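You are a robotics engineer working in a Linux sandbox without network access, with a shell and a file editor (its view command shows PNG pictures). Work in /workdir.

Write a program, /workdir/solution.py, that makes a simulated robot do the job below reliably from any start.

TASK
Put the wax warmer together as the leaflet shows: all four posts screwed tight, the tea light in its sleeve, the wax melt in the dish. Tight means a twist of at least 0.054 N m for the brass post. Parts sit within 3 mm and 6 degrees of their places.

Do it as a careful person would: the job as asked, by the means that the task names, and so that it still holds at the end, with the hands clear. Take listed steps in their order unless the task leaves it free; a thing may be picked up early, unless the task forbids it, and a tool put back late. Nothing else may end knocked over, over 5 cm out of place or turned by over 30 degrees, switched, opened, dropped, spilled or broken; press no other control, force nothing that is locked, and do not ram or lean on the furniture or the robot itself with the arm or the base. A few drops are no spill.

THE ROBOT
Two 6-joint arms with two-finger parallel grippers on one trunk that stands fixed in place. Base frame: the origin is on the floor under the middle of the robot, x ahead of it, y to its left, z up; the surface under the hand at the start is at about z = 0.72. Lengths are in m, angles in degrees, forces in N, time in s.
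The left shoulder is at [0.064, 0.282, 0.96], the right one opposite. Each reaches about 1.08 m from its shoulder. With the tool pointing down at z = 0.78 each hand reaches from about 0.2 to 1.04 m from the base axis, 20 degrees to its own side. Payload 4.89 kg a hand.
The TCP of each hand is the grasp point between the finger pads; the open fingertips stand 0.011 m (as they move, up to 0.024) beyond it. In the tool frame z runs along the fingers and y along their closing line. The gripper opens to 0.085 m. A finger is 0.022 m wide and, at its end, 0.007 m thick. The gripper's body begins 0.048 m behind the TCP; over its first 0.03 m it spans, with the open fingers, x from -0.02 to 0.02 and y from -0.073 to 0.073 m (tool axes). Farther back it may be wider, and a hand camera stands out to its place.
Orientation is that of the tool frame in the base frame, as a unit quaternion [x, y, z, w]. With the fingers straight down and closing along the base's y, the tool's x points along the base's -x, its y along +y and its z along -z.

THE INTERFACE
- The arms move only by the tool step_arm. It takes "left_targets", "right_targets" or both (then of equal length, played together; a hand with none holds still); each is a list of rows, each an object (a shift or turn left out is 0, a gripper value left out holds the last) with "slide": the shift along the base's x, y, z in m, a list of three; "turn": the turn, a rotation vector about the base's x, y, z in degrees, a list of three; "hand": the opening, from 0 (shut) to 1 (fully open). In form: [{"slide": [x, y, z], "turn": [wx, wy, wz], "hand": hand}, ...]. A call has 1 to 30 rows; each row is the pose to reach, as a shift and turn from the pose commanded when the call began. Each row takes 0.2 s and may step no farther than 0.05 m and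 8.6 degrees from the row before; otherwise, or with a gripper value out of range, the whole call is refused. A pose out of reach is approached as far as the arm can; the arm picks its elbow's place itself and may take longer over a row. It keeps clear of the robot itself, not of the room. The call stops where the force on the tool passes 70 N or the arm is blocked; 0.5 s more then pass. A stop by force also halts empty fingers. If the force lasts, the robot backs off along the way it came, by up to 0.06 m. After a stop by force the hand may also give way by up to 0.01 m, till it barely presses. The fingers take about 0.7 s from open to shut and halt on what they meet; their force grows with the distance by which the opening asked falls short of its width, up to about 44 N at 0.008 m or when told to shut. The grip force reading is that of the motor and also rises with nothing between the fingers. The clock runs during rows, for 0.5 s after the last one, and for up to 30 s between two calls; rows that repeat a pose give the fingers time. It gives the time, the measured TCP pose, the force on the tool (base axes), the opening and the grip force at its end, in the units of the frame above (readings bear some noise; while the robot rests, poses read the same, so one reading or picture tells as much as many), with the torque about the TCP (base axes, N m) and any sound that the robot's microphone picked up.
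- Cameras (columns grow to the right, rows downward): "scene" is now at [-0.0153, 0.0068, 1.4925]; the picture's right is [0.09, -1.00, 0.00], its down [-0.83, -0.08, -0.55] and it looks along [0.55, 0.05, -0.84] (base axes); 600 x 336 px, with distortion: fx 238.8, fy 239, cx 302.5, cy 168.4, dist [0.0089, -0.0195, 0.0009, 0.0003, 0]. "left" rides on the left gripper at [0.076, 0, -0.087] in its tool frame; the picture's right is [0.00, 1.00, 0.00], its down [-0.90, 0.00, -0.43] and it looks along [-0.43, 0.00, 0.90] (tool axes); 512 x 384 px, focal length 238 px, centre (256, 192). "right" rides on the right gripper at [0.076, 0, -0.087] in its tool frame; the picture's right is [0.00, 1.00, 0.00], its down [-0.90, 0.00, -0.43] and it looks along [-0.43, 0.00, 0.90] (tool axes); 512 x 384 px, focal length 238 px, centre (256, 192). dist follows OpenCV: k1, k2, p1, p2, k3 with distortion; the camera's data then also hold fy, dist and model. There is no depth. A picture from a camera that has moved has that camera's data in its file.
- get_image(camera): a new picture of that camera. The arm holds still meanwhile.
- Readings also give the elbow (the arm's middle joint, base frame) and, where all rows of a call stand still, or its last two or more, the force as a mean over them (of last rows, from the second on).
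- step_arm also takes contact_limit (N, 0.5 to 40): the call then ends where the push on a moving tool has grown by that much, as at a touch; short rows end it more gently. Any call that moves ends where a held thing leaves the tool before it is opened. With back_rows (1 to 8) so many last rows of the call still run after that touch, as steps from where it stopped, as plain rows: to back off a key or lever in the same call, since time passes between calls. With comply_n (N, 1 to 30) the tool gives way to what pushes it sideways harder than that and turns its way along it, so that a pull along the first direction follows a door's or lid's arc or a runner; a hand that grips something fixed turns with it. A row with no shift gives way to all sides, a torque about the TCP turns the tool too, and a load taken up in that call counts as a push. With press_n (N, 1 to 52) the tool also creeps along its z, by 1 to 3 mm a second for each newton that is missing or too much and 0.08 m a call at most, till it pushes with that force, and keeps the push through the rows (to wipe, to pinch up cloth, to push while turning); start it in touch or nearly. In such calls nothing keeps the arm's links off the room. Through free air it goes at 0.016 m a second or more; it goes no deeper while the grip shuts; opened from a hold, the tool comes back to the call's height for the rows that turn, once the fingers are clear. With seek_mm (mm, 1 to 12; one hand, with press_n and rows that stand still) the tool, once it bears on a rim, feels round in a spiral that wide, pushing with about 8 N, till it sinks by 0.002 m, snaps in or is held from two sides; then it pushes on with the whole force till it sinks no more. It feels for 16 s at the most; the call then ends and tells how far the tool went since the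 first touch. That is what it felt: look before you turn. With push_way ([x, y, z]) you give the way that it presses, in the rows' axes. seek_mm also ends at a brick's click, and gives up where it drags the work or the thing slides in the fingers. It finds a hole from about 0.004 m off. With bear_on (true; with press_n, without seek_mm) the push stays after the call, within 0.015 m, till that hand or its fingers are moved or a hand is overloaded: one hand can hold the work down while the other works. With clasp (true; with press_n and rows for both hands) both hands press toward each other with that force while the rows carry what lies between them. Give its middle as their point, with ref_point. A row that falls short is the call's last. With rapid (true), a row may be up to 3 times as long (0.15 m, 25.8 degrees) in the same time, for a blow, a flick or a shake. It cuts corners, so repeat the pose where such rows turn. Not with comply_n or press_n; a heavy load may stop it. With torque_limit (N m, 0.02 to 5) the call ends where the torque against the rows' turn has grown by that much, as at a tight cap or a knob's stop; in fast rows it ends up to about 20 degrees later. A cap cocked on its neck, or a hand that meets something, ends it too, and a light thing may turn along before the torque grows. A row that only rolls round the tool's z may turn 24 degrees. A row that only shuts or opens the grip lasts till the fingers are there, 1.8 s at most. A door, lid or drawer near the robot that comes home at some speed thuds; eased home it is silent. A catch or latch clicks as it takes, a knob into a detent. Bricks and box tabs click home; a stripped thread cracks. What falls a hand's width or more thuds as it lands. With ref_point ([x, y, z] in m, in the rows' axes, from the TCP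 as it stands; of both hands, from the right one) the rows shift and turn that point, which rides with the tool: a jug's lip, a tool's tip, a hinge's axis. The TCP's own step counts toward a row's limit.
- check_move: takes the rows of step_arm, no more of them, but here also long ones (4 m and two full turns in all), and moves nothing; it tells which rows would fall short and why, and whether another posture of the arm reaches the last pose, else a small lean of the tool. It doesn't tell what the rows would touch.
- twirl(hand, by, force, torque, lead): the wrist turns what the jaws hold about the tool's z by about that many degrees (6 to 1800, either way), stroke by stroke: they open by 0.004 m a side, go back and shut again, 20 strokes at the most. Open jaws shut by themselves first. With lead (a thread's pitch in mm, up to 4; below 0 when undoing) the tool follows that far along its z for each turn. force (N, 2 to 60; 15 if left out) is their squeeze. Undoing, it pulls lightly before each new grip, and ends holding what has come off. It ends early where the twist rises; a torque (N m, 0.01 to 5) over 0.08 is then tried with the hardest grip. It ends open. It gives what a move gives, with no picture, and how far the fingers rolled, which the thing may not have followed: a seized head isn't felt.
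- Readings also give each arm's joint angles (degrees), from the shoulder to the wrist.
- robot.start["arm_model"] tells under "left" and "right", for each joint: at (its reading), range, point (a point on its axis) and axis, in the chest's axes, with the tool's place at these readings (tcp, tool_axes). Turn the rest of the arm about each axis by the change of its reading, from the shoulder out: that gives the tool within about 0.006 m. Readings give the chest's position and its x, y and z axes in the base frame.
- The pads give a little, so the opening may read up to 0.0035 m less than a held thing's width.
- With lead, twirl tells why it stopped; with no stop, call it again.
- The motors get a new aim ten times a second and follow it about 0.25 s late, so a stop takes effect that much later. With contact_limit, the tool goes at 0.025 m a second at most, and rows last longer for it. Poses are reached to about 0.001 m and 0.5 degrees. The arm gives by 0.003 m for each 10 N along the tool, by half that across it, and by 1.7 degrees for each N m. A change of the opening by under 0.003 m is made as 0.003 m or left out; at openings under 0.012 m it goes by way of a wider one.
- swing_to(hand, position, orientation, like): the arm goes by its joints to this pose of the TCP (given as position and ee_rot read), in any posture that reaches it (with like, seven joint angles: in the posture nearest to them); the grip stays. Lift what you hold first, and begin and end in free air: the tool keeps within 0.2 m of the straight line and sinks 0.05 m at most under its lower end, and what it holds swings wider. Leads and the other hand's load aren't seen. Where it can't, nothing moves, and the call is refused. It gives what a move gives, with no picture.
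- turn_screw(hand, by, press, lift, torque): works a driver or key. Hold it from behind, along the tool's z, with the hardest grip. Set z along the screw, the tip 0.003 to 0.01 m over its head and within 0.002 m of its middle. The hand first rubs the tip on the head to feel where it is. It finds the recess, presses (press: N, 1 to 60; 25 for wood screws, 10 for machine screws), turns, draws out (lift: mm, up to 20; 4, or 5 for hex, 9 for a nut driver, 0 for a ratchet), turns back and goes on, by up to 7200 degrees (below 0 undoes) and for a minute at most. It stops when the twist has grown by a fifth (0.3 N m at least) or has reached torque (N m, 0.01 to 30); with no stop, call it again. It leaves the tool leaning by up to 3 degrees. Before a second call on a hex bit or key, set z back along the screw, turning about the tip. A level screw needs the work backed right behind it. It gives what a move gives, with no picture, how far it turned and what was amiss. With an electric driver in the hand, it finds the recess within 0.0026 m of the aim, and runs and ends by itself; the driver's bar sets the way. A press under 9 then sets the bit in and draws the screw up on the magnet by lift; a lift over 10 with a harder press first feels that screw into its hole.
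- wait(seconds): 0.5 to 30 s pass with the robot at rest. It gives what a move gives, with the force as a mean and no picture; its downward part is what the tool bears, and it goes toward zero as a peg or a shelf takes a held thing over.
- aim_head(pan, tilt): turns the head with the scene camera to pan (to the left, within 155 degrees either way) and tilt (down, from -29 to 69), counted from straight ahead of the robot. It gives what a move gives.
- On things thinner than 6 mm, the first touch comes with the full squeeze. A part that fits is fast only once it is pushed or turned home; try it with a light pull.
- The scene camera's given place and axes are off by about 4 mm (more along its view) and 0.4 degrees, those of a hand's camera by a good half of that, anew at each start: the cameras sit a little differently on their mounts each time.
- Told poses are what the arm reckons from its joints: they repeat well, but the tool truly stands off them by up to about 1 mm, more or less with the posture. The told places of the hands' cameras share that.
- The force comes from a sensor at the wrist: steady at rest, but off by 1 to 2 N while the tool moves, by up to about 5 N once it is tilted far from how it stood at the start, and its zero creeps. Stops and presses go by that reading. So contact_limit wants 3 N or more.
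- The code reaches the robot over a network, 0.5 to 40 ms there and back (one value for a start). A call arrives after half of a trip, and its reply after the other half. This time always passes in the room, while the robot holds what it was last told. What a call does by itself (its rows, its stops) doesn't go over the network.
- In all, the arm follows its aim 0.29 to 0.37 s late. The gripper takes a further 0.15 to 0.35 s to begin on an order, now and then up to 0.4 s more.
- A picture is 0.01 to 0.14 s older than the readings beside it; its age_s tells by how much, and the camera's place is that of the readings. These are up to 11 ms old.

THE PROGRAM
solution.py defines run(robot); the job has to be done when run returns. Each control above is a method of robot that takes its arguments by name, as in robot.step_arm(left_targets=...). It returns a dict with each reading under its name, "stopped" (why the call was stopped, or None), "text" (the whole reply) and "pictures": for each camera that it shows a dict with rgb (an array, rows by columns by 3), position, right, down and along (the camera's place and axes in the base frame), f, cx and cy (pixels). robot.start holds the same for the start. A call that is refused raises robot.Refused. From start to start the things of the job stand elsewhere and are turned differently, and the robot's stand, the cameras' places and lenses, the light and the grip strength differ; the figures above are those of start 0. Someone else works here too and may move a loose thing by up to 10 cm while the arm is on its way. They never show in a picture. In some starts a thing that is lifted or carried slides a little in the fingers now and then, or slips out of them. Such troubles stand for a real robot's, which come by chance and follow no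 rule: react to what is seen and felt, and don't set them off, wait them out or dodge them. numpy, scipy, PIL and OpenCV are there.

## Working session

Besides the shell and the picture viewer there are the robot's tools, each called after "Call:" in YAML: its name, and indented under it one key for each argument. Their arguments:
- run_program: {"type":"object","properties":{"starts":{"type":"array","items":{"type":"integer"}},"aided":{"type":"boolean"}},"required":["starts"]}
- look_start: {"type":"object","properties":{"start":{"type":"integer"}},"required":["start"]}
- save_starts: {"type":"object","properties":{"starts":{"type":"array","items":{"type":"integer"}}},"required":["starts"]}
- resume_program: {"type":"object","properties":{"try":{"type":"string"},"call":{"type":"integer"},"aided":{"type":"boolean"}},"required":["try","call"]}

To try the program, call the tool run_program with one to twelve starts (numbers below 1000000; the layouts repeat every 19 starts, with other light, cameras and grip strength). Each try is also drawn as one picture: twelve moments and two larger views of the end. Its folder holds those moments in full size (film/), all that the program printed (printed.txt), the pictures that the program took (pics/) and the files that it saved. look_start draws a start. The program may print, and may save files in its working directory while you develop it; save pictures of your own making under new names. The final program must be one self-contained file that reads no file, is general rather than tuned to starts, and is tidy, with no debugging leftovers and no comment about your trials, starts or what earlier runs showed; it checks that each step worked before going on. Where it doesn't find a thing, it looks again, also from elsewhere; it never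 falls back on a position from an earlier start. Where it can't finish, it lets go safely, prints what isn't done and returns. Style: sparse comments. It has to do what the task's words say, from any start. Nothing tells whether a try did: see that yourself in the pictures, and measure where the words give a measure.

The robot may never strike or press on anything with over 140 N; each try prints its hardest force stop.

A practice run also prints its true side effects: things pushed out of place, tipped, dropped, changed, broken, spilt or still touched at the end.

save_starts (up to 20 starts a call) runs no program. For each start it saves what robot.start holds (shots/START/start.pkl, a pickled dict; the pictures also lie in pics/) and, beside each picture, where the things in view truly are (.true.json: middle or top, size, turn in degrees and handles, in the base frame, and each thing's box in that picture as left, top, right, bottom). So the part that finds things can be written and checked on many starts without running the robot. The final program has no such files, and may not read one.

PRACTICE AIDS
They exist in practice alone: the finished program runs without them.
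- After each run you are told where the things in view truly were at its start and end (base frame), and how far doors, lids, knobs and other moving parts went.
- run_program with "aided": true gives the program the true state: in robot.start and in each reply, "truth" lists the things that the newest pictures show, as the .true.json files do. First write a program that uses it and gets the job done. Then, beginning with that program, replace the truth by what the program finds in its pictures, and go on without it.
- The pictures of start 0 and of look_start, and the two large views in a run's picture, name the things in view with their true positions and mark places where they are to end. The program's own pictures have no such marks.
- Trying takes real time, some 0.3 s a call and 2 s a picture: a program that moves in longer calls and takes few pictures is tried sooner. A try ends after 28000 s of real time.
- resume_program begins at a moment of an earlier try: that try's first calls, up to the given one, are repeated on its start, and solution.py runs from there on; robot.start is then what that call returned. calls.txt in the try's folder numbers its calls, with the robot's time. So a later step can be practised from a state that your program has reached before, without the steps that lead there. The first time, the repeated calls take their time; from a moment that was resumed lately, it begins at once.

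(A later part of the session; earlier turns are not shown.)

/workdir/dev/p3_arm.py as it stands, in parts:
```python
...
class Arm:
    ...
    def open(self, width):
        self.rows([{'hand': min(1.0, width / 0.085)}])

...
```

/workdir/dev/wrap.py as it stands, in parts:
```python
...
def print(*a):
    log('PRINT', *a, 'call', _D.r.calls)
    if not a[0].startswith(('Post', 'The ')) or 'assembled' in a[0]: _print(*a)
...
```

Call:
run_program:
  starts: [257,258,259,260,261,262,263,264,265,266,267,268]

```text
start 257: the program ran to its end; ended at 877 s after 464 calls; force stops 0; side effects: none; picture: runs/053_start257/film.png
truly, at the start (base frame, m): warmer base middle [0.555, -0.08, 0.733], turned 156.0 degrees; tea light middle [0.515, 0.132, 0.728], turned 171.0 degrees; amber glass sleeve middle [0.508, 0.245, 0.743], turned 70.0 degrees; top ring middle [0.713, -0.084, 0.727], turned -3.0 degrees; melt dish middle [0.652, 0.06, 0.732], turned -76.0 degrees; wax melt middle [0.662, -0.253, 0.73], turned 26.0 degrees; brass post middle [0.74, 0.287, 0.769], turned -90.0 degrees; brass post middle [0.74, 0.239, 0.769], turned -90.0 degrees; brass post middle [0.74, 0.191, 0.769], turned -90.0 degrees; brass post middle [0.74, 0.143, 0.769], turned -90.0 degrees; wax melt box middle [0.525, -0.385, 0.736], turned -88.0 degrees; address label middle [0.718, -0.465, 0.795], turned -90.0 degrees; cedar candle tin middle [0.61, -0.46, 0.741], turned -90.0 degrees; wax warmer leaflet middle [0.896, 0.015, 0.848], turned -90.0 degrees; label feeder middle [0.756, -0.465, 0.757], turned -90.0 degrees; knobbed pot lid middle [0.63, 0.6, 1.286], turned -15.0 degrees
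truly, at the end (base frame, m): warmer base middle [0.557, -0.081, 0.733], turned 156.0 degrees; tea light middle [0.557, -0.081, 0.748], turned -173.0 degrees; amber glass sleeve middle [0.557, -0.08, 0.763], turned 107.0 degrees; top ring middle [0.557, -0.081, 0.82], turned -24.0 degrees; melt dish middle [0.557, -0.08, 0.831], turned -114.0 degrees; wax melt middle [0.557, -0.081, 0.843], turned -3.0 degrees; brass post middle [0.52, -0.095, 0.778], turned -99.0 degrees; brass post middle [0.542, -0.043, 0.778], turned -133.0 degrees; brass post middle [0.572, -0.118, 0.778], turned -94.0 degrees; brass post middle [0.594, -0.066, 0.778], turned -109.0 degrees; wax warmer leaflet middle [0.896, 0.015, 0.848], turned -90.0 degrees; wax melt box middle [0.525, -0.385, 0.736], turned -88.0 degrees
Post 1 is tight: it bore 0.092 N m.
Post 2 is tight: it bore 0.092 N m.
Post 3 is tight: it bore 0.092 N m.
Post 4 is tight: it bore 0.092 N m.
The tea light is in its place, 1.5 mm off.
The sleeve is in its place, 0.9 mm off.
The top ring is in its place, 0.5 mm off.
The dish is in its place, 1.0 mm off.
The wax melt is in its place, 0.4 mm off.
The wax warmer is assembled.

start 258: the program ran to its end; ended at 930 s after 488 calls; force stops 0; side effects: none; picture: runs/053_start258/film.png
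truly, at the start (base frame, m): warmer base middle [0.546, 0.136, 0.733], turned -110.0 degrees; tea light middle [0.713, 0.393, 0.728], turned -89.0 degrees; amber glass sleeve middle [0.515, 0.344, 0.743], turned -94.0 degrees; top ring middle [0.568, -0.02, 0.727], turned -86.0 degrees; melt dish middle [0.428, -0.147, 0.732], turned -114.0 degrees; wax melt middle [0.412, -0.06, 0.73], turned 147.0 degrees; brass post middle [0.64, 0.387, 0.769], turned -90.0 degrees; brass post middle [0.64, 0.339, 0.769], turned -90.0 degrees; brass post middle [0.64, 0.291, 0.769], turned -90.0 degrees; brass post middle [0.64, 0.243, 0.769], turned -90.0 degrees; wax warmer leaflet middle [0.792, 0.144, 0.848], turned -88.0 degrees; address label middle [0.618, -0.365, 0.795], turned -90.0 degrees; label feeder middle [0.656, -0.365, 0.757], turned -90.0 degrees; wax melt box middle [0.425, -0.285, 0.736], turned -88.0 degrees; cedar candle tin middle [0.51, -0.36, 0.741], turned -90.0 degrees; lid middle [0.58, 0.753, 0.929], turned -90.0 degrees
truly, at the end (base frame, m): warmer base middle [0.546, 0.136, 0.733], turned -111.0 degrees; tea light middle [0.546, 0.135, 0.748], turned -91.0 degrees; amber glass sleeve middle [0.545, 0.135, 0.763], turned -55.0 degrees; top ring middle [0.546, 0.135, 0.82], turned -111.0 degrees; melt dish middle [0.546, 0.135, 0.831], turned -96.0 degrees; wax melt middle [0.546, 0.136, 0.843], turned -174.0 degrees; brass post middle [0.509, 0.119, 0.778], turned -106.0 degrees; brass post middle [0.529, 0.172, 0.778], turned -130.0 degrees; brass post middle [0.562, 0.099, 0.778], turned -111.0 degrees; brass post middle [0.582, 0.152, 0.778], turned -106.0 degrees; wax warmer leaflet middle [0.793, 0.139, 0.848], turned -88.0 degrees
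Post 1 is tight: it bore 0.092 N m.
Post 2 is tight: it bore 0.092 N m.
Post 3 is tight: it bore 0.092 N m.
Post 4 is tight: it bore 0.092 N m.
The tea light is in its place, 1.1 mm off.
The sleeve is in its place, 0.6 mm off.
The top ring is in its place, 0.7 mm off.
The dish is in its place, 0.3 mm off.
The wax melt is in its place, 0.8 mm off.
The wax warmer is assembled.

start 259: the program ran to its end; ended at 814 s after 467 calls; force stops 0; side effects: none; picture: runs/053_start259/film.png
truly, at the start (base frame, m): warmer base middle [0.541, 0.186, 0.733], turned 104.0 degrees; tea light middle [0.605, -0.002, 0.728], turned 127.0 degrees; amber glass sleeve middle [0.433, 0.305, 0.743], turned 11.0 degrees; top ring middle [0.556, -0.169, 0.727], turned -117.0 degrees; melt dish middle [0.474, -0.006, 0.732], turned 32.0 degrees; wax melt middle [0.372, -0.095, 0.73], turned 7.0 degrees; brass post middle [0.64, 0.387, 0.769], turned -90.0 degrees; brass post middle [0.64, 0.339, 0.769], turned -90.0 degrees; brass post middle [0.64, 0.291, 0.769], turned -90.0 degrees; brass post middle [0.64, 0.243, 0.769], turned -90.0 degrees; wax warmer leaflet middle [0.787, 0.052, 0.848], turned -94.0 degrees; pigment jar middle [0.58, 0.753, 0.884], turned -90.0 degrees
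truly, at the end (base frame, m): warmer base middle [0.541, 0.185, 0.733], turned 102.0 degrees; tea light middle [0.541, 0.186, 0.748], turned 114.0 degrees; amber glass sleeve middle [0.541, 0.185, 0.763], turned -6.0 degrees; top ring middle [0.542, 0.185, 0.82], turned -78.0 degrees; melt dish middle [0.541, 0.186, 0.831], turned 14.0 degrees; wax melt middle [0.541, 0.186, 0.843], turned -5.0 degrees; brass post middle [0.563, 0.219, 0.778], turned -123.0 degrees; brass post middle [0.519, 0.152, 0.778], turned -108.0 degrees; brass post middle [0.507, 0.207, 0.778], turned -148.0 degrees; brass post middle [0.575, 0.164, 0.778], turned -113.0 degrees; wax warmer leaflet middle [0.787, 0.052, 0.848], turned -94.0 degrees
Post 1 is tight: it bore 0.092 N m.
Post 2 is tight: it bore 0.092 N m.
Post 3 is tight: it bore 0.092 N m.
Post 4 is tight: it bore 0.092 N m.
The tea light is in its place, 1.7 mm off.
The sleeve is in its place, 0.5 mm off.
The top ring is in its place, 0.6 mm off.
The dish is in its place, 0.4 mm off.
The wax melt is in its place, 0.4 mm off.
The wax warmer is assembled.

start 260: the program ran to its end; ended at 920 s after 495 calls; force stops 0; side effects: none; picture: runs/053_start260/film.png
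truly, at the start (base frame, m): warmer base middle [0.542, 0.106, 0.733], turned 93.0 degrees; tea light middle [0.475, -0.044, 0.728], turned -161.0 degrees; amber glass sleeve middle [0.57, 0.271, 0.743], turned -172.0 degrees; top ring middle [0.647, -0.04, 0.727], turned -91.0 degrees; melt dish middle [0.449, -0.194, 0.732], turned 89.0 degrees; wax melt middle [0.576, -0.18, 0.73], turned -81.0 degrees; brass post middle [0.69, 0.337, 0.769], turned -90.0 degrees; brass post middle [0.69, 0.289, 0.769], turned -90.0 degrees; brass post middle [0.69, 0.241, 0.769], turned -90.0 degrees; brass post middle [0.69, 0.193, 0.769], turned -90.0 degrees; wax warmer leaflet middle [0.844, 0.044, 0.848], turned -88.0 degrees; wax melt box middle [0.475, -0.335, 0.736], turned -88.0 degrees; address label middle [0.668, -0.415, 0.795], turned -90.0 degrees
truly, at the end (base frame, m): warmer base middle [0.544, 0.107, 0.733], turned 90.0 degrees; tea light middle [0.543, 0.107, 0.748], turned 174.0 degrees; amber glass sleeve middle [0.545, 0.107, 0.763], turned 164.0 degrees; top ring middle [0.544, 0.107, 0.82], turned -90.0 degrees; melt dish middle [0.544, 0.107, 0.831], turned 74.0 degrees; wax melt middle [0.544, 0.107, 0.843], turned -90.0 degrees; brass post middle [0.572, 0.135, 0.778], turned 110.0 degrees; brass post middle [0.516, 0.079, 0.778], turned -106.0 degrees; brass post middle [0.515, 0.135, 0.778], turned -140.0 degrees; brass post middle [0.572, 0.079, 0.778], turned -112.0 degrees; wax warmer leaflet middle [0.844, 0.044, 0.848], turned -88.0 degrees
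Post 1 is tight: it bore 0.092 N m.
Post 2 is tight: it bore 0.092 N m.
Post 3 is tight: it bore 0.092 N m.
Post 4 is tight: it bore 0.092 N m.
The tea light is in its place, 1.6 mm off.
The sleeve is in its place, 1.0 mm off.
The top ring is in its place, 0.7 mm off.
Trouble: stopped in row 6 (right hand): the held thing left the tool; the commanded pose is now the measured one.
The dish is in its place, 0.4 mm off.
The wax melt is in its place, 0.2 mm off.
The wax warmer is assembled.

start 261: the program ran to its end; ended at 950 s after 512 calls; force stops 0; side effects: none; picture: runs/053_start261/film.png
truly, at the start (base frame, m): warmer base middle [0.398, 0.077, 0.733], turned -70.0 degrees; tea light middle [0.676, 0.255, 0.728], turned -127.0 degrees; amber glass sleeve middle [0.48, 0.231, 0.743], turned 174.0 degrees; top ring middle [0.441, -0.257, 0.727], turned -162.0 degrees; melt dish middle [0.54, -0.141, 0.732], turned 170.0 degrees; wax melt middle [0.411, -0.148, 0.73], turned -49.0 degrees; brass post middle [0.59, 0.287, 0.769], turned -90.0 degrees; brass post middle [0.59, 0.239, 0.769], turned -90.0 degrees; brass post middle [0.59, 0.191, 0.769], turned -90.0 degrees; brass post middle [0.59, 0.143, 0.769], turned -90.0 degrees; wax warmer leaflet middle [0.731, -0.022, 0.848], turned -95.0 degrees; address label middle [0.568, -0.465, 0.795], turned -90.0 degrees; wax melt box middle [0.375, -0.385, 0.736], turned -88.0 degrees; label feeder middle [0.606, -0.465, 0.757], turned -90.0 degrees; cedar candle tin middle [0.46, -0.46, 0.741], turned -90.0 degrees; lid middle [0.53, 0.653, 0.929], turned -90.0 degrees
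truly, at the end (base frame, m): warmer base middle [0.4, 0.076, 0.733], turned -72.0 degrees; tea light middle [0.4, 0.075, 0.748], turned -178.0 degrees; amber glass sleeve middle [0.4, 0.076, 0.763], turned 162.0 degrees; top ring middle [0.4, 0.075, 0.82], turned -162.0 degrees; melt dish middle [0.4, 0.075, 0.831], turned 135.0 degrees; wax melt middle [0.4, 0.075, 0.843], turned -50.0 degrees; brass post middle [0.364, 0.094, 0.778], turned 141.0 degrees; brass post middle [0.418, 0.111, 0.778], turned 178.0 degrees; brass post middle [0.382, 0.04, 0.778], turned -141.0 degrees; brass post middle [0.436, 0.057, 0.778], turned -107.0 degrees; wax warmer leaflet middle [0.731, -0.022, 0.848], turned -95.0 degrees
Post 1 is tight: it bore 0.092 N m.
Post 2 is tight: it bore 0.092 N m.
Post 3 is tight: it bore 0.092 N m.
Trouble: the post has left the fingers.
Post 4 is tight: it bore 0.092 N m.
The tea light is in its place, 1.4 mm off.
The sleeve is in its place, 0.6 mm off.
The top ring is in its place, 0.7 mm off.
Trouble: the dish has left the fingers.
The dish is in its place, 0.3 mm off.
The wax melt is in its place, 0.5 mm off.
The wax warmer is assembled.

start 262: the program ran to its end; ended at 895 s after 464 calls; force stops 0; side effects: none; picture: runs/053_start262/film.png
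truly, at the start (base frame, m): warmer base middle [0.451, -0.006, 0.733], turned 104.0 degrees; tea light middle [0.666, 0.099, 0.728], turned 20.0 degrees; amber glass sleeve middle [0.565, 0.164, 0.743], turned -128.0 degrees; top ring middle [0.64, -0.095, 0.727], turned 117.0 degrees; melt dish middle [0.57, -0.222, 0.732], turned -128.0 degrees; wax melt middle [0.587, 0.049, 0.73], turned -28.0 degrees; brass post middle [0.69, 0.337, 0.769], turned -90.0 degrees; brass post middle [0.69, 0.289, 0.769], turned -90.0 degrees; brass post middle [0.69, 0.241, 0.769], turned -90.0 degrees; brass post middle [0.69, 0.193, 0.769], turned -90.0 degrees; brown apron middle [0.38, 0.729, 0.74], its own corners [[0.361, 0.961, 0.435], [0.374, 0.495, 0.435], [0.399, 0.479, 0.494], [0.396, 0.985, 0.491]], 7% lying open; lid middle [0.63, 0.703, 0.929], turned -90.0 degrees; pigment jar middle [0.63, 0.703, 0.884], turned -90.0 degrees; wax melt box middle [0.475, -0.335, 0.736], turned -88.0 degrees; address label middle [0.668, -0.415, 0.795], turned -90.0 degrees; pigment jar middle [0.63, 0.833, 0.884], turned -90.0 degrees
truly, at the end (base frame, m): warmer base middle [0.452, -0.005, 0.733], turned 104.0 degrees; amber glass sleeve middle [0.453, -0.005, 0.763], turned -143.0 degrees; top ring middle [0.453, -0.005, 0.82], turned 104.0 degrees; melt dish middle [0.453, -0.005, 0.831], turned -119.0 degrees; wax melt middle [0.453, -0.005, 0.843], turned 16.0 degrees; brass post middle [0.418, 0.016, 0.778], turned -145.0 degrees; wax melt box middle [0.475, -0.335, 0.736], turned -88.0 degrees; wax warmer leaflet middle [0.843, 0.097, 0.848], turned -90.0 degrees
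Post 1 is tight: it bore 0.092 N m.
Post 2 is tight: it bore 0.092 N m.
Post 3 is tight: it bore 0.092 N m.
Post 4 is tight: it bore 0.092 N m.
The tea light is in its place, 1.9 mm off.
The sleeve is in its place, 0.8 mm off.
The top ring is in its place, 0.9 mm off.
The dish is in its place, 0.3 mm off.
The wax melt is in its place, 0.4 mm off.
The wax warmer is assembled.

start 263: the program ran to its end; ended at 903 s after 458 calls; force stops 0; side effects: none; picture: runs/053_start263/film.png
truly, at the start (base frame, m): warmer base middle [0.655, 0.055, 0.733], turned -160.0 degrees; tea light middle [0.528, 0.096, 0.728], turned -176.0 degrees; amber glass sleeve middle [0.583, 0.222, 0.743], turned -4.0 degrees; top ring middle [0.645, -0.28, 0.727], turned -47.0 degrees; melt dish middle [0.478, -0.096, 0.732], turned 26.0 degrees; wax melt middle [0.527, -0.3, 0.73], turned -86.0 degrees; brass post middle [0.69, 0.287, 0.769], turned -90.0 degrees; brass post middle [0.69, 0.239, 0.769], turned -90.0 degrees; brass post middle [0.69, 0.191, 0.769], turned -90.0 degrees; brass post middle [0.69, 0.143, 0.769], turned -90.0 degrees; wax warmer leaflet middle [0.846, 0.015, 0.848], turned -90.0 degrees; address label middle [0.668, -0.465, 0.795], turned -90.0 degrees; wax melt box middle [0.475, -0.385, 0.736], turned -88.0 degrees; label feeder middle [0.706, -0.465, 0.757], turned -90.0 degrees; cedar candle tin middle [0.56, -0.46, 0.741], turned -90.0 degrees
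truly, at the end (base frame, m): warmer base middle [0.655, 0.054, 0.733], turned -161.0 degrees; tea light middle [0.655, 0.053, 0.748], turned 173.0 degrees; amber glass sleeve middle [0.655, 0.053, 0.763], turned -14.0 degrees; top ring middle [0.655, 0.053, 0.82], turned -71.0 degrees; melt dish middle [0.655, 0.053, 0.831], turned 26.0 degrees; wax melt middle [0.655, 0.053, 0.843], turned -107.0 degrees; brass post middle [0.619, 0.071, 0.778], turned -156.0 degrees; brass post middle [0.673, 0.09, 0.778], turned 180.0 degrees; brass post middle [0.638, 0.018, 0.778], turned -136.0 degrees; brass post middle [0.691, 0.036, 0.778], turned -105.0 degrees; wax warmer leaflet middle [0.846, 0.015, 0.848], turned -90.0 degrees
Post 1 is tight: it bore 0.092 N m.
Post 2 is tight: it bore 0.092 N m.
Post 3 is tight: it bore 0.092 N m.
Post 4 is tight: it bore 0.092 N m.
The tea light is in its place, 1.2 mm off.
The sleeve is in its place, 0.7 mm off.
The top ring is in its place, 0.5 mm off.
The dish is in its place, 0.9 mm off.
The wax melt is in its place, 0.3 mm off.
The wax warmer is assembled.

start 264: the program ran to its end; ended at 915 s after 502 calls; force stops 0; side effects: none; picture: runs/053_start264/film.png
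truly, at the start (base frame, m): warmer base middle [0.515, 0.117, 0.733], turned 176.0 degrees; tea light middle [0.407, 0.29, 0.728], turned -151.0 degrees; amber glass sleeve middle [0.507, 0.329, 0.743], turned -162.0 degrees; top ring middle [0.542, -0.057, 0.727], turned -92.0 degrees; melt dish middle [0.427, -0.082, 0.732], turned 169.0 degrees; wax melt middle [0.355, -0.008, 0.73], turned -147.0 degrees; brass post middle [0.59, 0.387, 0.769], turned -90.0 degrees; brass post middle [0.59, 0.339, 0.769], turned -90.0 degrees; brass post middle [0.59, 0.291, 0.769], turned -90.0 degrees; brass post middle [0.59, 0.243, 0.769], turned -90.0 degrees; wax warmer leaflet middle [0.738, 0.104, 0.848], turned -91.0 degrees; address label middle [0.568, -0.365, 0.795], turned -90.0 degrees; wax melt box middle [0.375, -0.285, 0.736], turned -88.0 degrees; label feeder middle [0.606, -0.365, 0.757], turned -90.0 degrees; cedar candle tin middle [0.46, -0.36, 0.741], turned -90.0 degrees
truly, at the end (base frame, m): warmer base middle [0.516, 0.118, 0.733], turned 176.0 degrees; tea light middle [0.515, 0.118, 0.748], turned 176.0 degrees; amber glass sleeve middle [0.516, 0.118, 0.763], turned 174.0 degrees; top ring middle [0.516, 0.117, 0.82], turned -94.0 degrees; melt dish middle [0.516, 0.118, 0.831], turned 150.0 degrees; wax melt middle [0.517, 0.118, 0.843], turned 179.0 degrees; brass post middle [0.486, 0.091, 0.778], turned -103.0 degrees; brass post middle [0.489, 0.148, 0.778], turned -15.0 degrees; brass post middle [0.542, 0.088, 0.778], turned -101.0 degrees; brass post middle [0.546, 0.144, 0.778], turned -108.0 degrees; wax warmer leaflet middle [0.738, 0.104, 0.848], turned -91.0 degrees
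Post 1 is tight: it bore 0.092 N m.
Post 2 is tight: it bore 0.092 N m.
Trouble: the post met something over its seat.
Post 3 is tight: it bore 0.092 N m.
Post 4 is tight: it bore 0.092 N m.
The tea light is in its place, 1.2 mm off.
The sleeve is in its place, 0.7 mm off.
The top ring is in its place, 0.7 mm off.
The dish is in its place, 0.3 mm off.
The wax melt is in its place, 0.7 mm off.
The wax warmer is assembled.

start 265: the program ran to its end; ended at 945 s after 504 calls; force stops 0; side effects: none; picture: runs/053_start265/film.png
truly, at the start (base frame, m): warmer base middle [0.439, 0.128, 0.733], turned 169.0 degrees; tea light middle [0.378, 0.343, 0.728], turned 66.0 degrees; amber glass sleeve middle [0.683, 0.391, 0.743], turned -29.0 degrees; top ring middle [0.477, -0.095, 0.727], turned -75.0 degrees; melt dish middle [0.348, -0.037, 0.732], turned 167.0 degrees; wax melt middle [0.401, -0.202, 0.73], turned -88.0 degrees; brass post middle [0.59, 0.387, 0.769], turned -90.0 degrees; brass post middle [0.59, 0.339, 0.769], turned -90.0 degrees; brass post middle [0.59, 0.291, 0.769], turned -90.0 degrees; brass post middle [0.59, 0.243, 0.769], turned -90.0 degrees; wax warmer leaflet middle [0.744, 0.089, 0.848], turned -91.0 degrees; address label middle [0.568, -0.365, 0.795], turned -90.0 degrees; wax melt box middle [0.375, -0.285, 0.736], turned -88.0 degrees; label feeder middle [0.606, -0.365, 0.757], turned -90.0 degrees
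truly, at the end (base frame, m): warmer base middle [0.44, 0.129, 0.733], turned 168.0 degrees; tea light middle [0.44, 0.129, 0.748], turned 114.0 degrees; amber glass sleeve middle [0.439, 0.13, 0.763], turned -57.0 degrees; top ring middle [0.44, 0.129, 0.82], turned -102.0 degrees; melt dish middle [0.44, 0.129, 0.831], turned -145.0 degrees; wax melt middle [0.44, 0.129, 0.843], turned -90.0 degrees; brass post middle [0.406, 0.108, 0.778], turned -97.0 degrees; brass post middle [0.418, 0.163, 0.778], turned -120.0 degrees; brass post middle [0.462, 0.096, 0.778], turned -82.0 degrees; brass post middle [0.474, 0.151, 0.778], turned -101.0 degrees; wax warmer leaflet middle [0.744, 0.089, 0.848], turned -91.0 degrees
Post 1 is tight: it bore 0.092 N m.
Post 2 is tight: it bore 0.078 N m.
Post 3 is tight: it bore 0.092 N m.
Post 4 is tight: it bore 0.078 N m.
The tea light is in its place, 1.2 mm off.
The sleeve is in its place, 0.9 mm off.
The top ring is in its place, 0.5 mm off.
The dish is in its place, 0.2 mm off.
The wax melt is in its place, 0.5 mm off.
The wax warmer is assembled.

start 266: the program ran to its end; ended at 1042 s after 552 calls; force stops 0; side effects: none; picture: runs/053_start266/film.png
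truly, at the start (base frame, m): warmer base middle [0.434, 0.095, 0.733], turned -151.0 degrees; tea light middle [0.506, 0.206, 0.728], turned -92.0 degrees; amber glass sleeve middle [0.428, 0.34, 0.743], turned 150.0 degrees; top ring middle [0.433, -0.129, 0.727], turned 106.0 degrees; melt dish middle [0.465, -0.252, 0.732], turned 168.0 degrees; wax melt middle [0.554, -0.022, 0.73], turned -80.0 degrees; brass post middle [0.59, 0.337, 0.769], turned -90.0 degrees; brass post middle [0.59, 0.289, 0.769], turned -90.0 degrees; brass post middle [0.59, 0.241, 0.769], turned -90.0 degrees; brass post middle [0.59, 0.193, 0.769], turned -90.0 degrees; lid middle [0.53, 0.703, 0.929], turned -90.0 degrees; wax warmer leaflet middle [0.724, 0.145, 0.848], turned -94.0 degrees; pigment jar middle [0.53, 0.703, 0.884], turned -90.0 degrees
truly, at the end (base frame, m): warmer base middle [0.435, 0.097, 0.733], turned -153.0 degrees; tea light middle [0.435, 0.096, 0.748], turned -70.0 degrees; amber glass sleeve middle [0.435, 0.096, 0.763], turned 123.0 degrees; top ring middle [0.435, 0.096, 0.82], turned 116.0 degrees; melt dish middle [0.435, 0.097, 0.831], turned -170.0 degrees; wax melt middle [0.436, 0.097, 0.843], turned -55.0 degrees; brass post middle [0.397, 0.109, 0.778], turned -138.0 degrees; brass post middle [0.447, 0.135, 0.778], turned -170.0 degrees; brass post middle [0.423, 0.059, 0.778], turned -133.0 degrees; wax warmer leaflet middle [0.724, 0.145, 0.848], turned -94.0 degrees
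Trouble: the post met something over its seat.
Post 1 is tight: it bore 0.092 N m.
Post 2 is tight: it bore 0.092 N m.
Post 3 is tight: it bore 0.092 N m.
Post 4 is tight: it bore 0.092 N m.
The tea light is in its place, 1.3 mm off.
The sleeve is in its place, 0.5 mm off.
The top ring is in its place, 0.4 mm off.
The dish is in its place, 0.5 mm off.
The wax melt is in its place, 0.2 mm off.
The wax warmer is assembled.

start 267: the program ran to its end; ended at 897 s after 466 calls; force stops 0; side effects: none; picture: runs/053_start267/film.png
truly, at the start (base frame, m): warmer base middle [0.42, -0.085, 0.733], turned -175.0 degrees; tea light middle [0.561, 0.176, 0.728], turned -86.0 degrees; amber glass sleeve middle [0.485, 0.036, 0.743], turned -173.0 degrees; top ring middle [0.566, -0.082, 0.727], turned -180.0 degrees; melt dish middle [0.53, -0.289, 0.732], turned 72.0 degrees; wax melt middle [0.473, 0.122, 0.73], turned -96.0 degrees; brass post middle [0.64, 0.337, 0.769], turned -90.0 degrees; brass post middle [0.64, 0.289, 0.769], turned -90.0 degrees; brass post middle [0.64, 0.241, 0.769], turned -90.0 degrees; brass post middle [0.64, 0.193, 0.769], turned -90.0 degrees; lid middle [0.58, 0.703, 0.929], turned -90.0 degrees; pigment jar middle [0.58, 0.703, 0.884], turned -90.0 degrees; brown apron middle [0.33, 0.729, 0.74], its own corners [[0.311, 0.96, 0.435], [0.325, 0.496, 0.435], [0.349, 0.48, 0.495], [0.345, 0.986, 0.492]], 7% lying open; pigment jar middle [0.58, 0.833, 0.884], turned -90.0 degrees; address label middle [0.618, -0.415, 0.795], turned -90.0 degrees; label feeder middle [0.656, -0.415, 0.757], turned -90.0 degrees
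truly, at the end (base frame, m): warmer base middle [0.42, -0.085, 0.733], turned -175.0 degrees; amber glass sleeve middle [0.42, -0.085, 0.763], turned 145.0 degrees; top ring middle [0.421, -0.086, 0.82], turned -174.0 degrees; melt dish middle [0.421, -0.085, 0.831], turned 128.0 degrees; wax melt middle [0.42, -0.085, 0.843], turned -119.0 degrees; brass post middle [0.446, -0.054, 0.778], turned 101.0 degrees; brass post middle [0.395, -0.116, 0.778], turned -112.0 degrees; brass post middle [0.389, -0.06, 0.778], turned -134.0 degrees; brass post middle [0.451, -0.111, 0.778], turned -104.0 degrees; wax melt box middle [0.425, -0.335, 0.736], turned -88.0 degrees; cedar candle tin middle [0.51, -0.41, 0.741], turned -90.0 degrees; address label middle [0.618, -0.415, 0.795], turned -90.0 degrees; wax warmer leaflet middle [0.79, 0.108, 0.848], turned -88.0 degrees
Post 1 is tight: it bore 0.092 N m.
Post 2 is tight: it bore 0.092 N m.
Post 3 is tight: it bore 0.092 N m.
Post 4 is tight: it bore 0.092 N m.
The tea light is in its place, 2.2 mm off.
The sleeve is in its place, 0.4 mm off.
The top ring is in its place, 0.5 mm off.
The dish is in its place, 0.4 mm off.
The wax melt is in its place, 0.2 mm off.
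The wax warmer is assembled.

start 268: the program ran to its end; ended at 960 s after 510 calls; force stops 0; side effects: none; picture: runs/053_start268/film.png
truly, at the start (base frame, m): warmer base middle [0.508, 0.001, 0.733], turned 40.0 degrees; tea light middle [0.54, 0.275, 0.728], turned -169.0 degrees; amber glass sleeve middle [0.529, 0.175, 0.743], turned -169.0 degrees; top ring middle [0.566, -0.228, 0.727], turned 110.0 degrees; melt dish middle [0.421, -0.125, 0.732], turned -96.0 degrees; wax melt middle [0.588, -0.126, 0.73], turned 177.0 degrees; brass post middle [0.64, 0.287, 0.769], turned -90.0 degrees; brass post middle [0.64, 0.239, 0.769], turned -90.0 degrees; brass post middle [0.64, 0.191, 0.769], turned -90.0 degrees; brass post middle [0.64, 0.143, 0.769], turned -90.0 degrees; wax warmer leaflet middle [0.795, 0.016, 0.848], turned -90.0 degrees; address label middle [0.618, -0.465, 0.795], turned -90.0 degrees; label feeder middle [0.656, -0.465, 0.757], turned -90.0 degrees; cedar candle tin middle [0.51, -0.46, 0.741], turned -90.0 degrees; wax melt box middle [0.425, -0.385, 0.736], turned -88.0 degrees
truly, at the end (base frame, m): warmer base middle [0.509, 0.001, 0.733], turned 38.0 degrees; tea light middle [0.509, 0.001, 0.748], turned 178.0 degrees; amber glass sleeve middle [0.509, 0.002, 0.763], turned -161.0 degrees; top ring middle [0.509, 0.002, 0.82], turned 128.0 degrees; melt dish middle [0.509, 0.001, 0.831], turned -86.0 degrees; wax melt middle [0.509, 0.001, 0.843], turned -139.0 degrees; brass post middle [0.469, 0.006, 0.778], turned -132.0 degrees; brass post middle [0.514, 0.041, 0.778], turned 172.0 degrees; brass post middle [0.504, -0.039, 0.778], turned -151.0 degrees; brass post middle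 [0.549, -0.004, 0.778], turned -112.0 degrees; wax warmer leaflet middle [0.795, 0.016, 0.848], turned -90.0 degrees
Post 1 is tight: it bore 0.092 N m.
Trouble: the post has left the fingers.
Post 2 is tight: it bore 0.092 N m.
Post 3 is tight: it bore 0.092 N m.
Post 4 is tight: it bore 0.092 N m.
The tea light is in its place, 1.1 mm off.
The sleeve is in its place, 0.7 mm off.
The top ring is in its place, 0.9 mm off.
Trouble: the dish has left the fingers.
The dish is in its place, 0.3 mm off.
The wax melt is in its place, 0.2 mm off.
The wax warmer is assembled.
```

```bash
cd /workdir && python3 -c "
from PIL import Image
import glob
im=Image.new('RGB',(1536,768))
for i,s in enumerate((262,266,267)):
    fs=sorted(glob.glob(f'runs/053_start{s}/pics/*_right.png'))
    print(s,len(fs),fs[-3:], sorted(glob.glob(f'runs/053_start{s}/film/*'))[-3:])
    im.paste(Image.open(fs[-1]).convert('RGB'),(i*512,0))
    im.paste(Image.open(fs[-3]).convert('RGB'),(i*512,384))
im.save('/tmp/e.png')
"
```

```text
262 54 ['runs/053_start262/pics/508_right.png', 'runs/053_start262/pics/510_right.png', 'runs/053_start262/pics/512_right.png'] ['runs/053_start262/film/09_633s.png', 'runs/053_start262/film/10_828s.png', 'runs/053_start262/film/11_895s.png']
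266 72 ['runs/053_start266/pics/599_right.png', 'runs/053_start266/pics/601_right.png', 'runs/053_start266/pics/603_right.png'] ['runs/053_start266/film/09_815s.png', 'runs/053_start266/film/10_904s.png', 'runs/053_start266/film/11_1042s.png']
267 58 ['runs/053_start267/pics/510_right.png', 'runs/053_start267/pics/512_right.png', 'runs/053_start267/pics/514_right.png'] ['runs/053_start267/film/09_643s.png', 'runs/053_start267/film/10_834s.png', 'runs/053_start267/film/11_897s.png']
```

View /tmp/e.png

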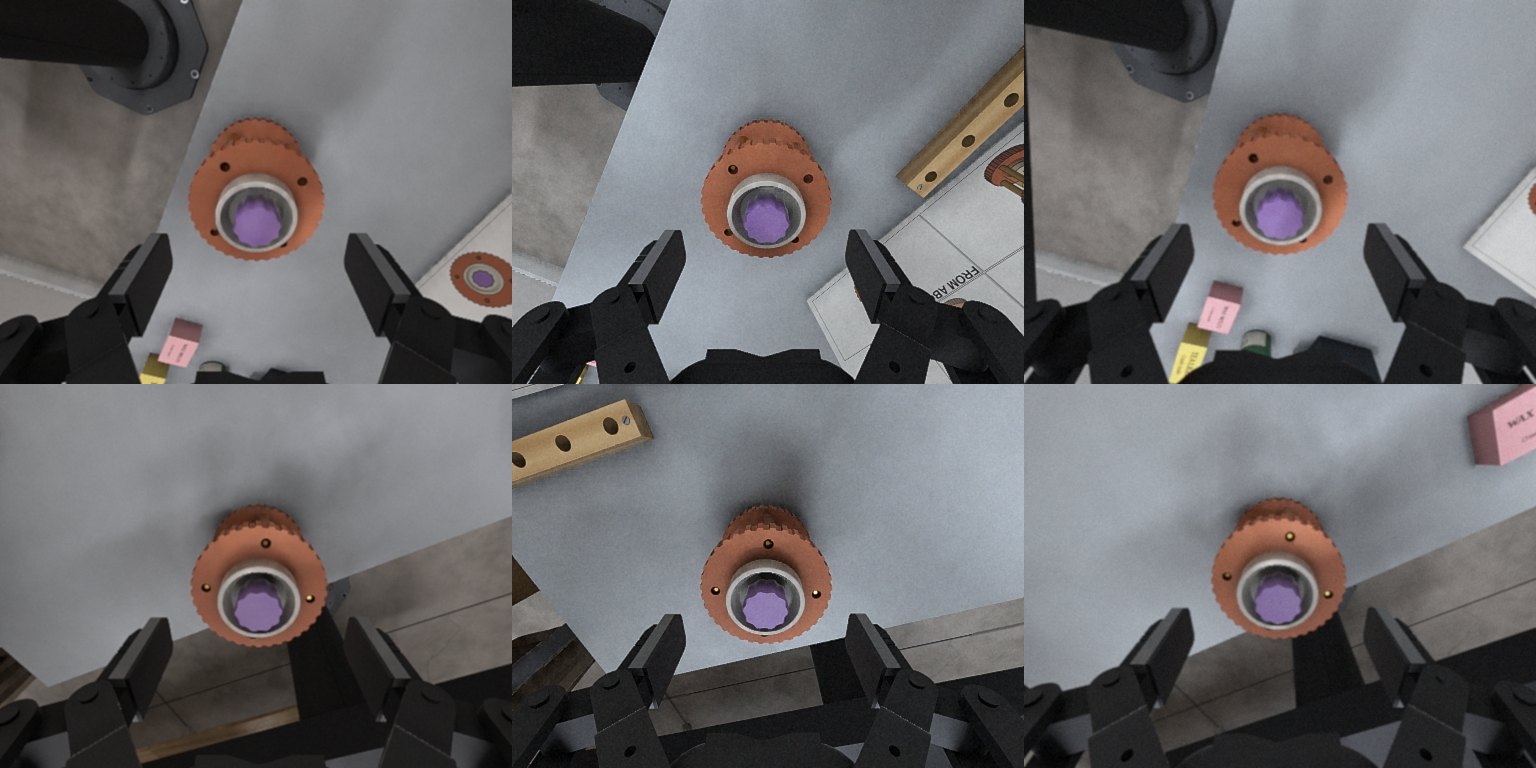

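View /workdir/runs/053_start262/film.png

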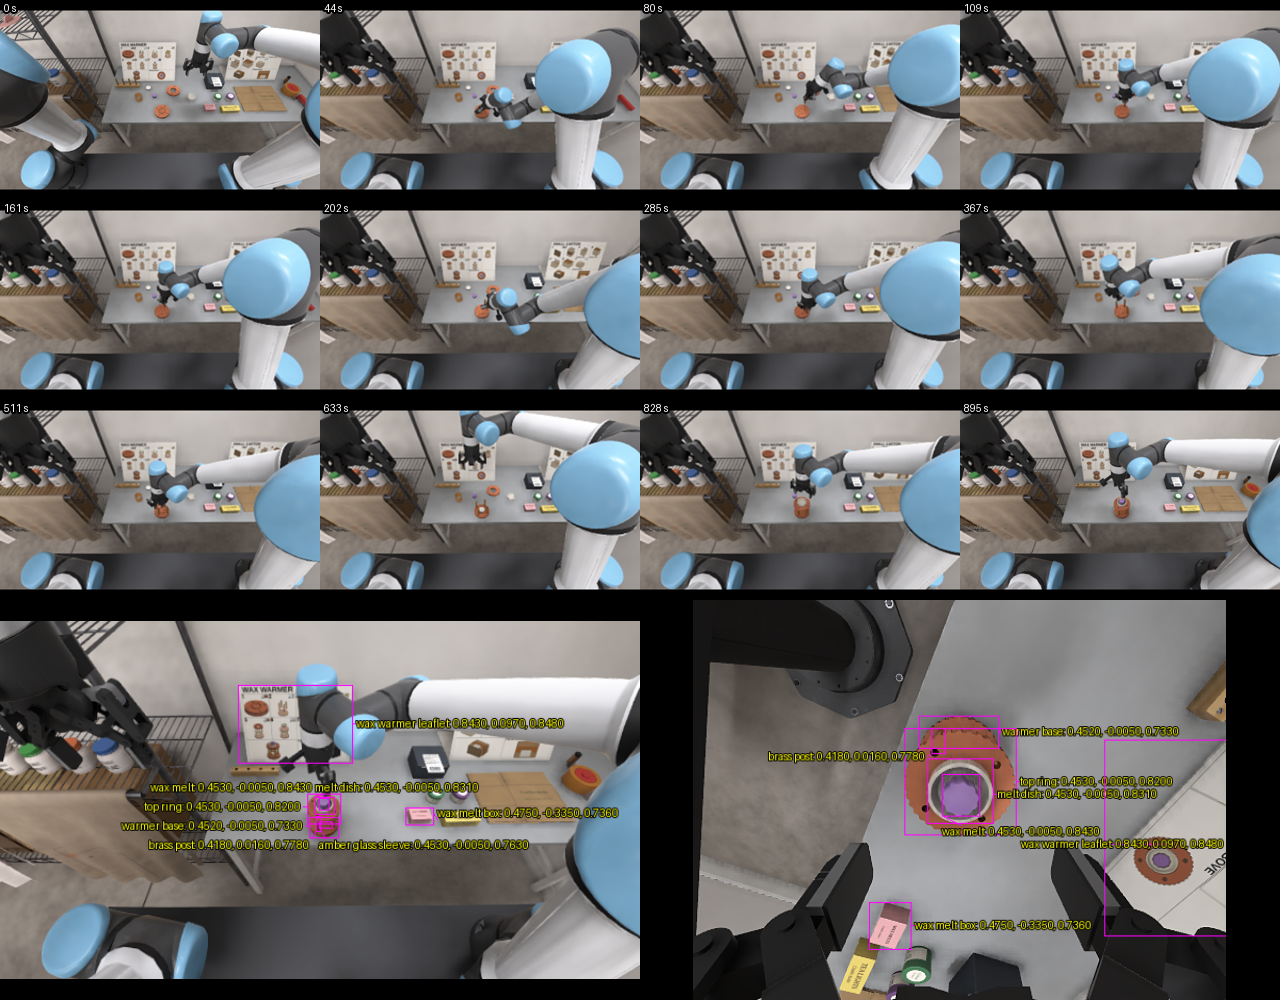

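```bash
cd /workdir && python3 -c "
from PIL import Image
import glob
im=Image.new('RGB',(1536,768))
for i,(s,k) in enumerate(((262,-22),(266,-22),(267,-22))):
    fs=sorted(glob.glob(f'runs/053_start{s}/pics/*_right.png'))
    im.paste(Image.open(fs[k]).convert('RGB'),(i*512,0))
    im.paste(Image.open(fs[k+2]).convert('RGB'),(i*512,384))
im.save('/tmp/e.png')
"
```

```text
(no output)
```

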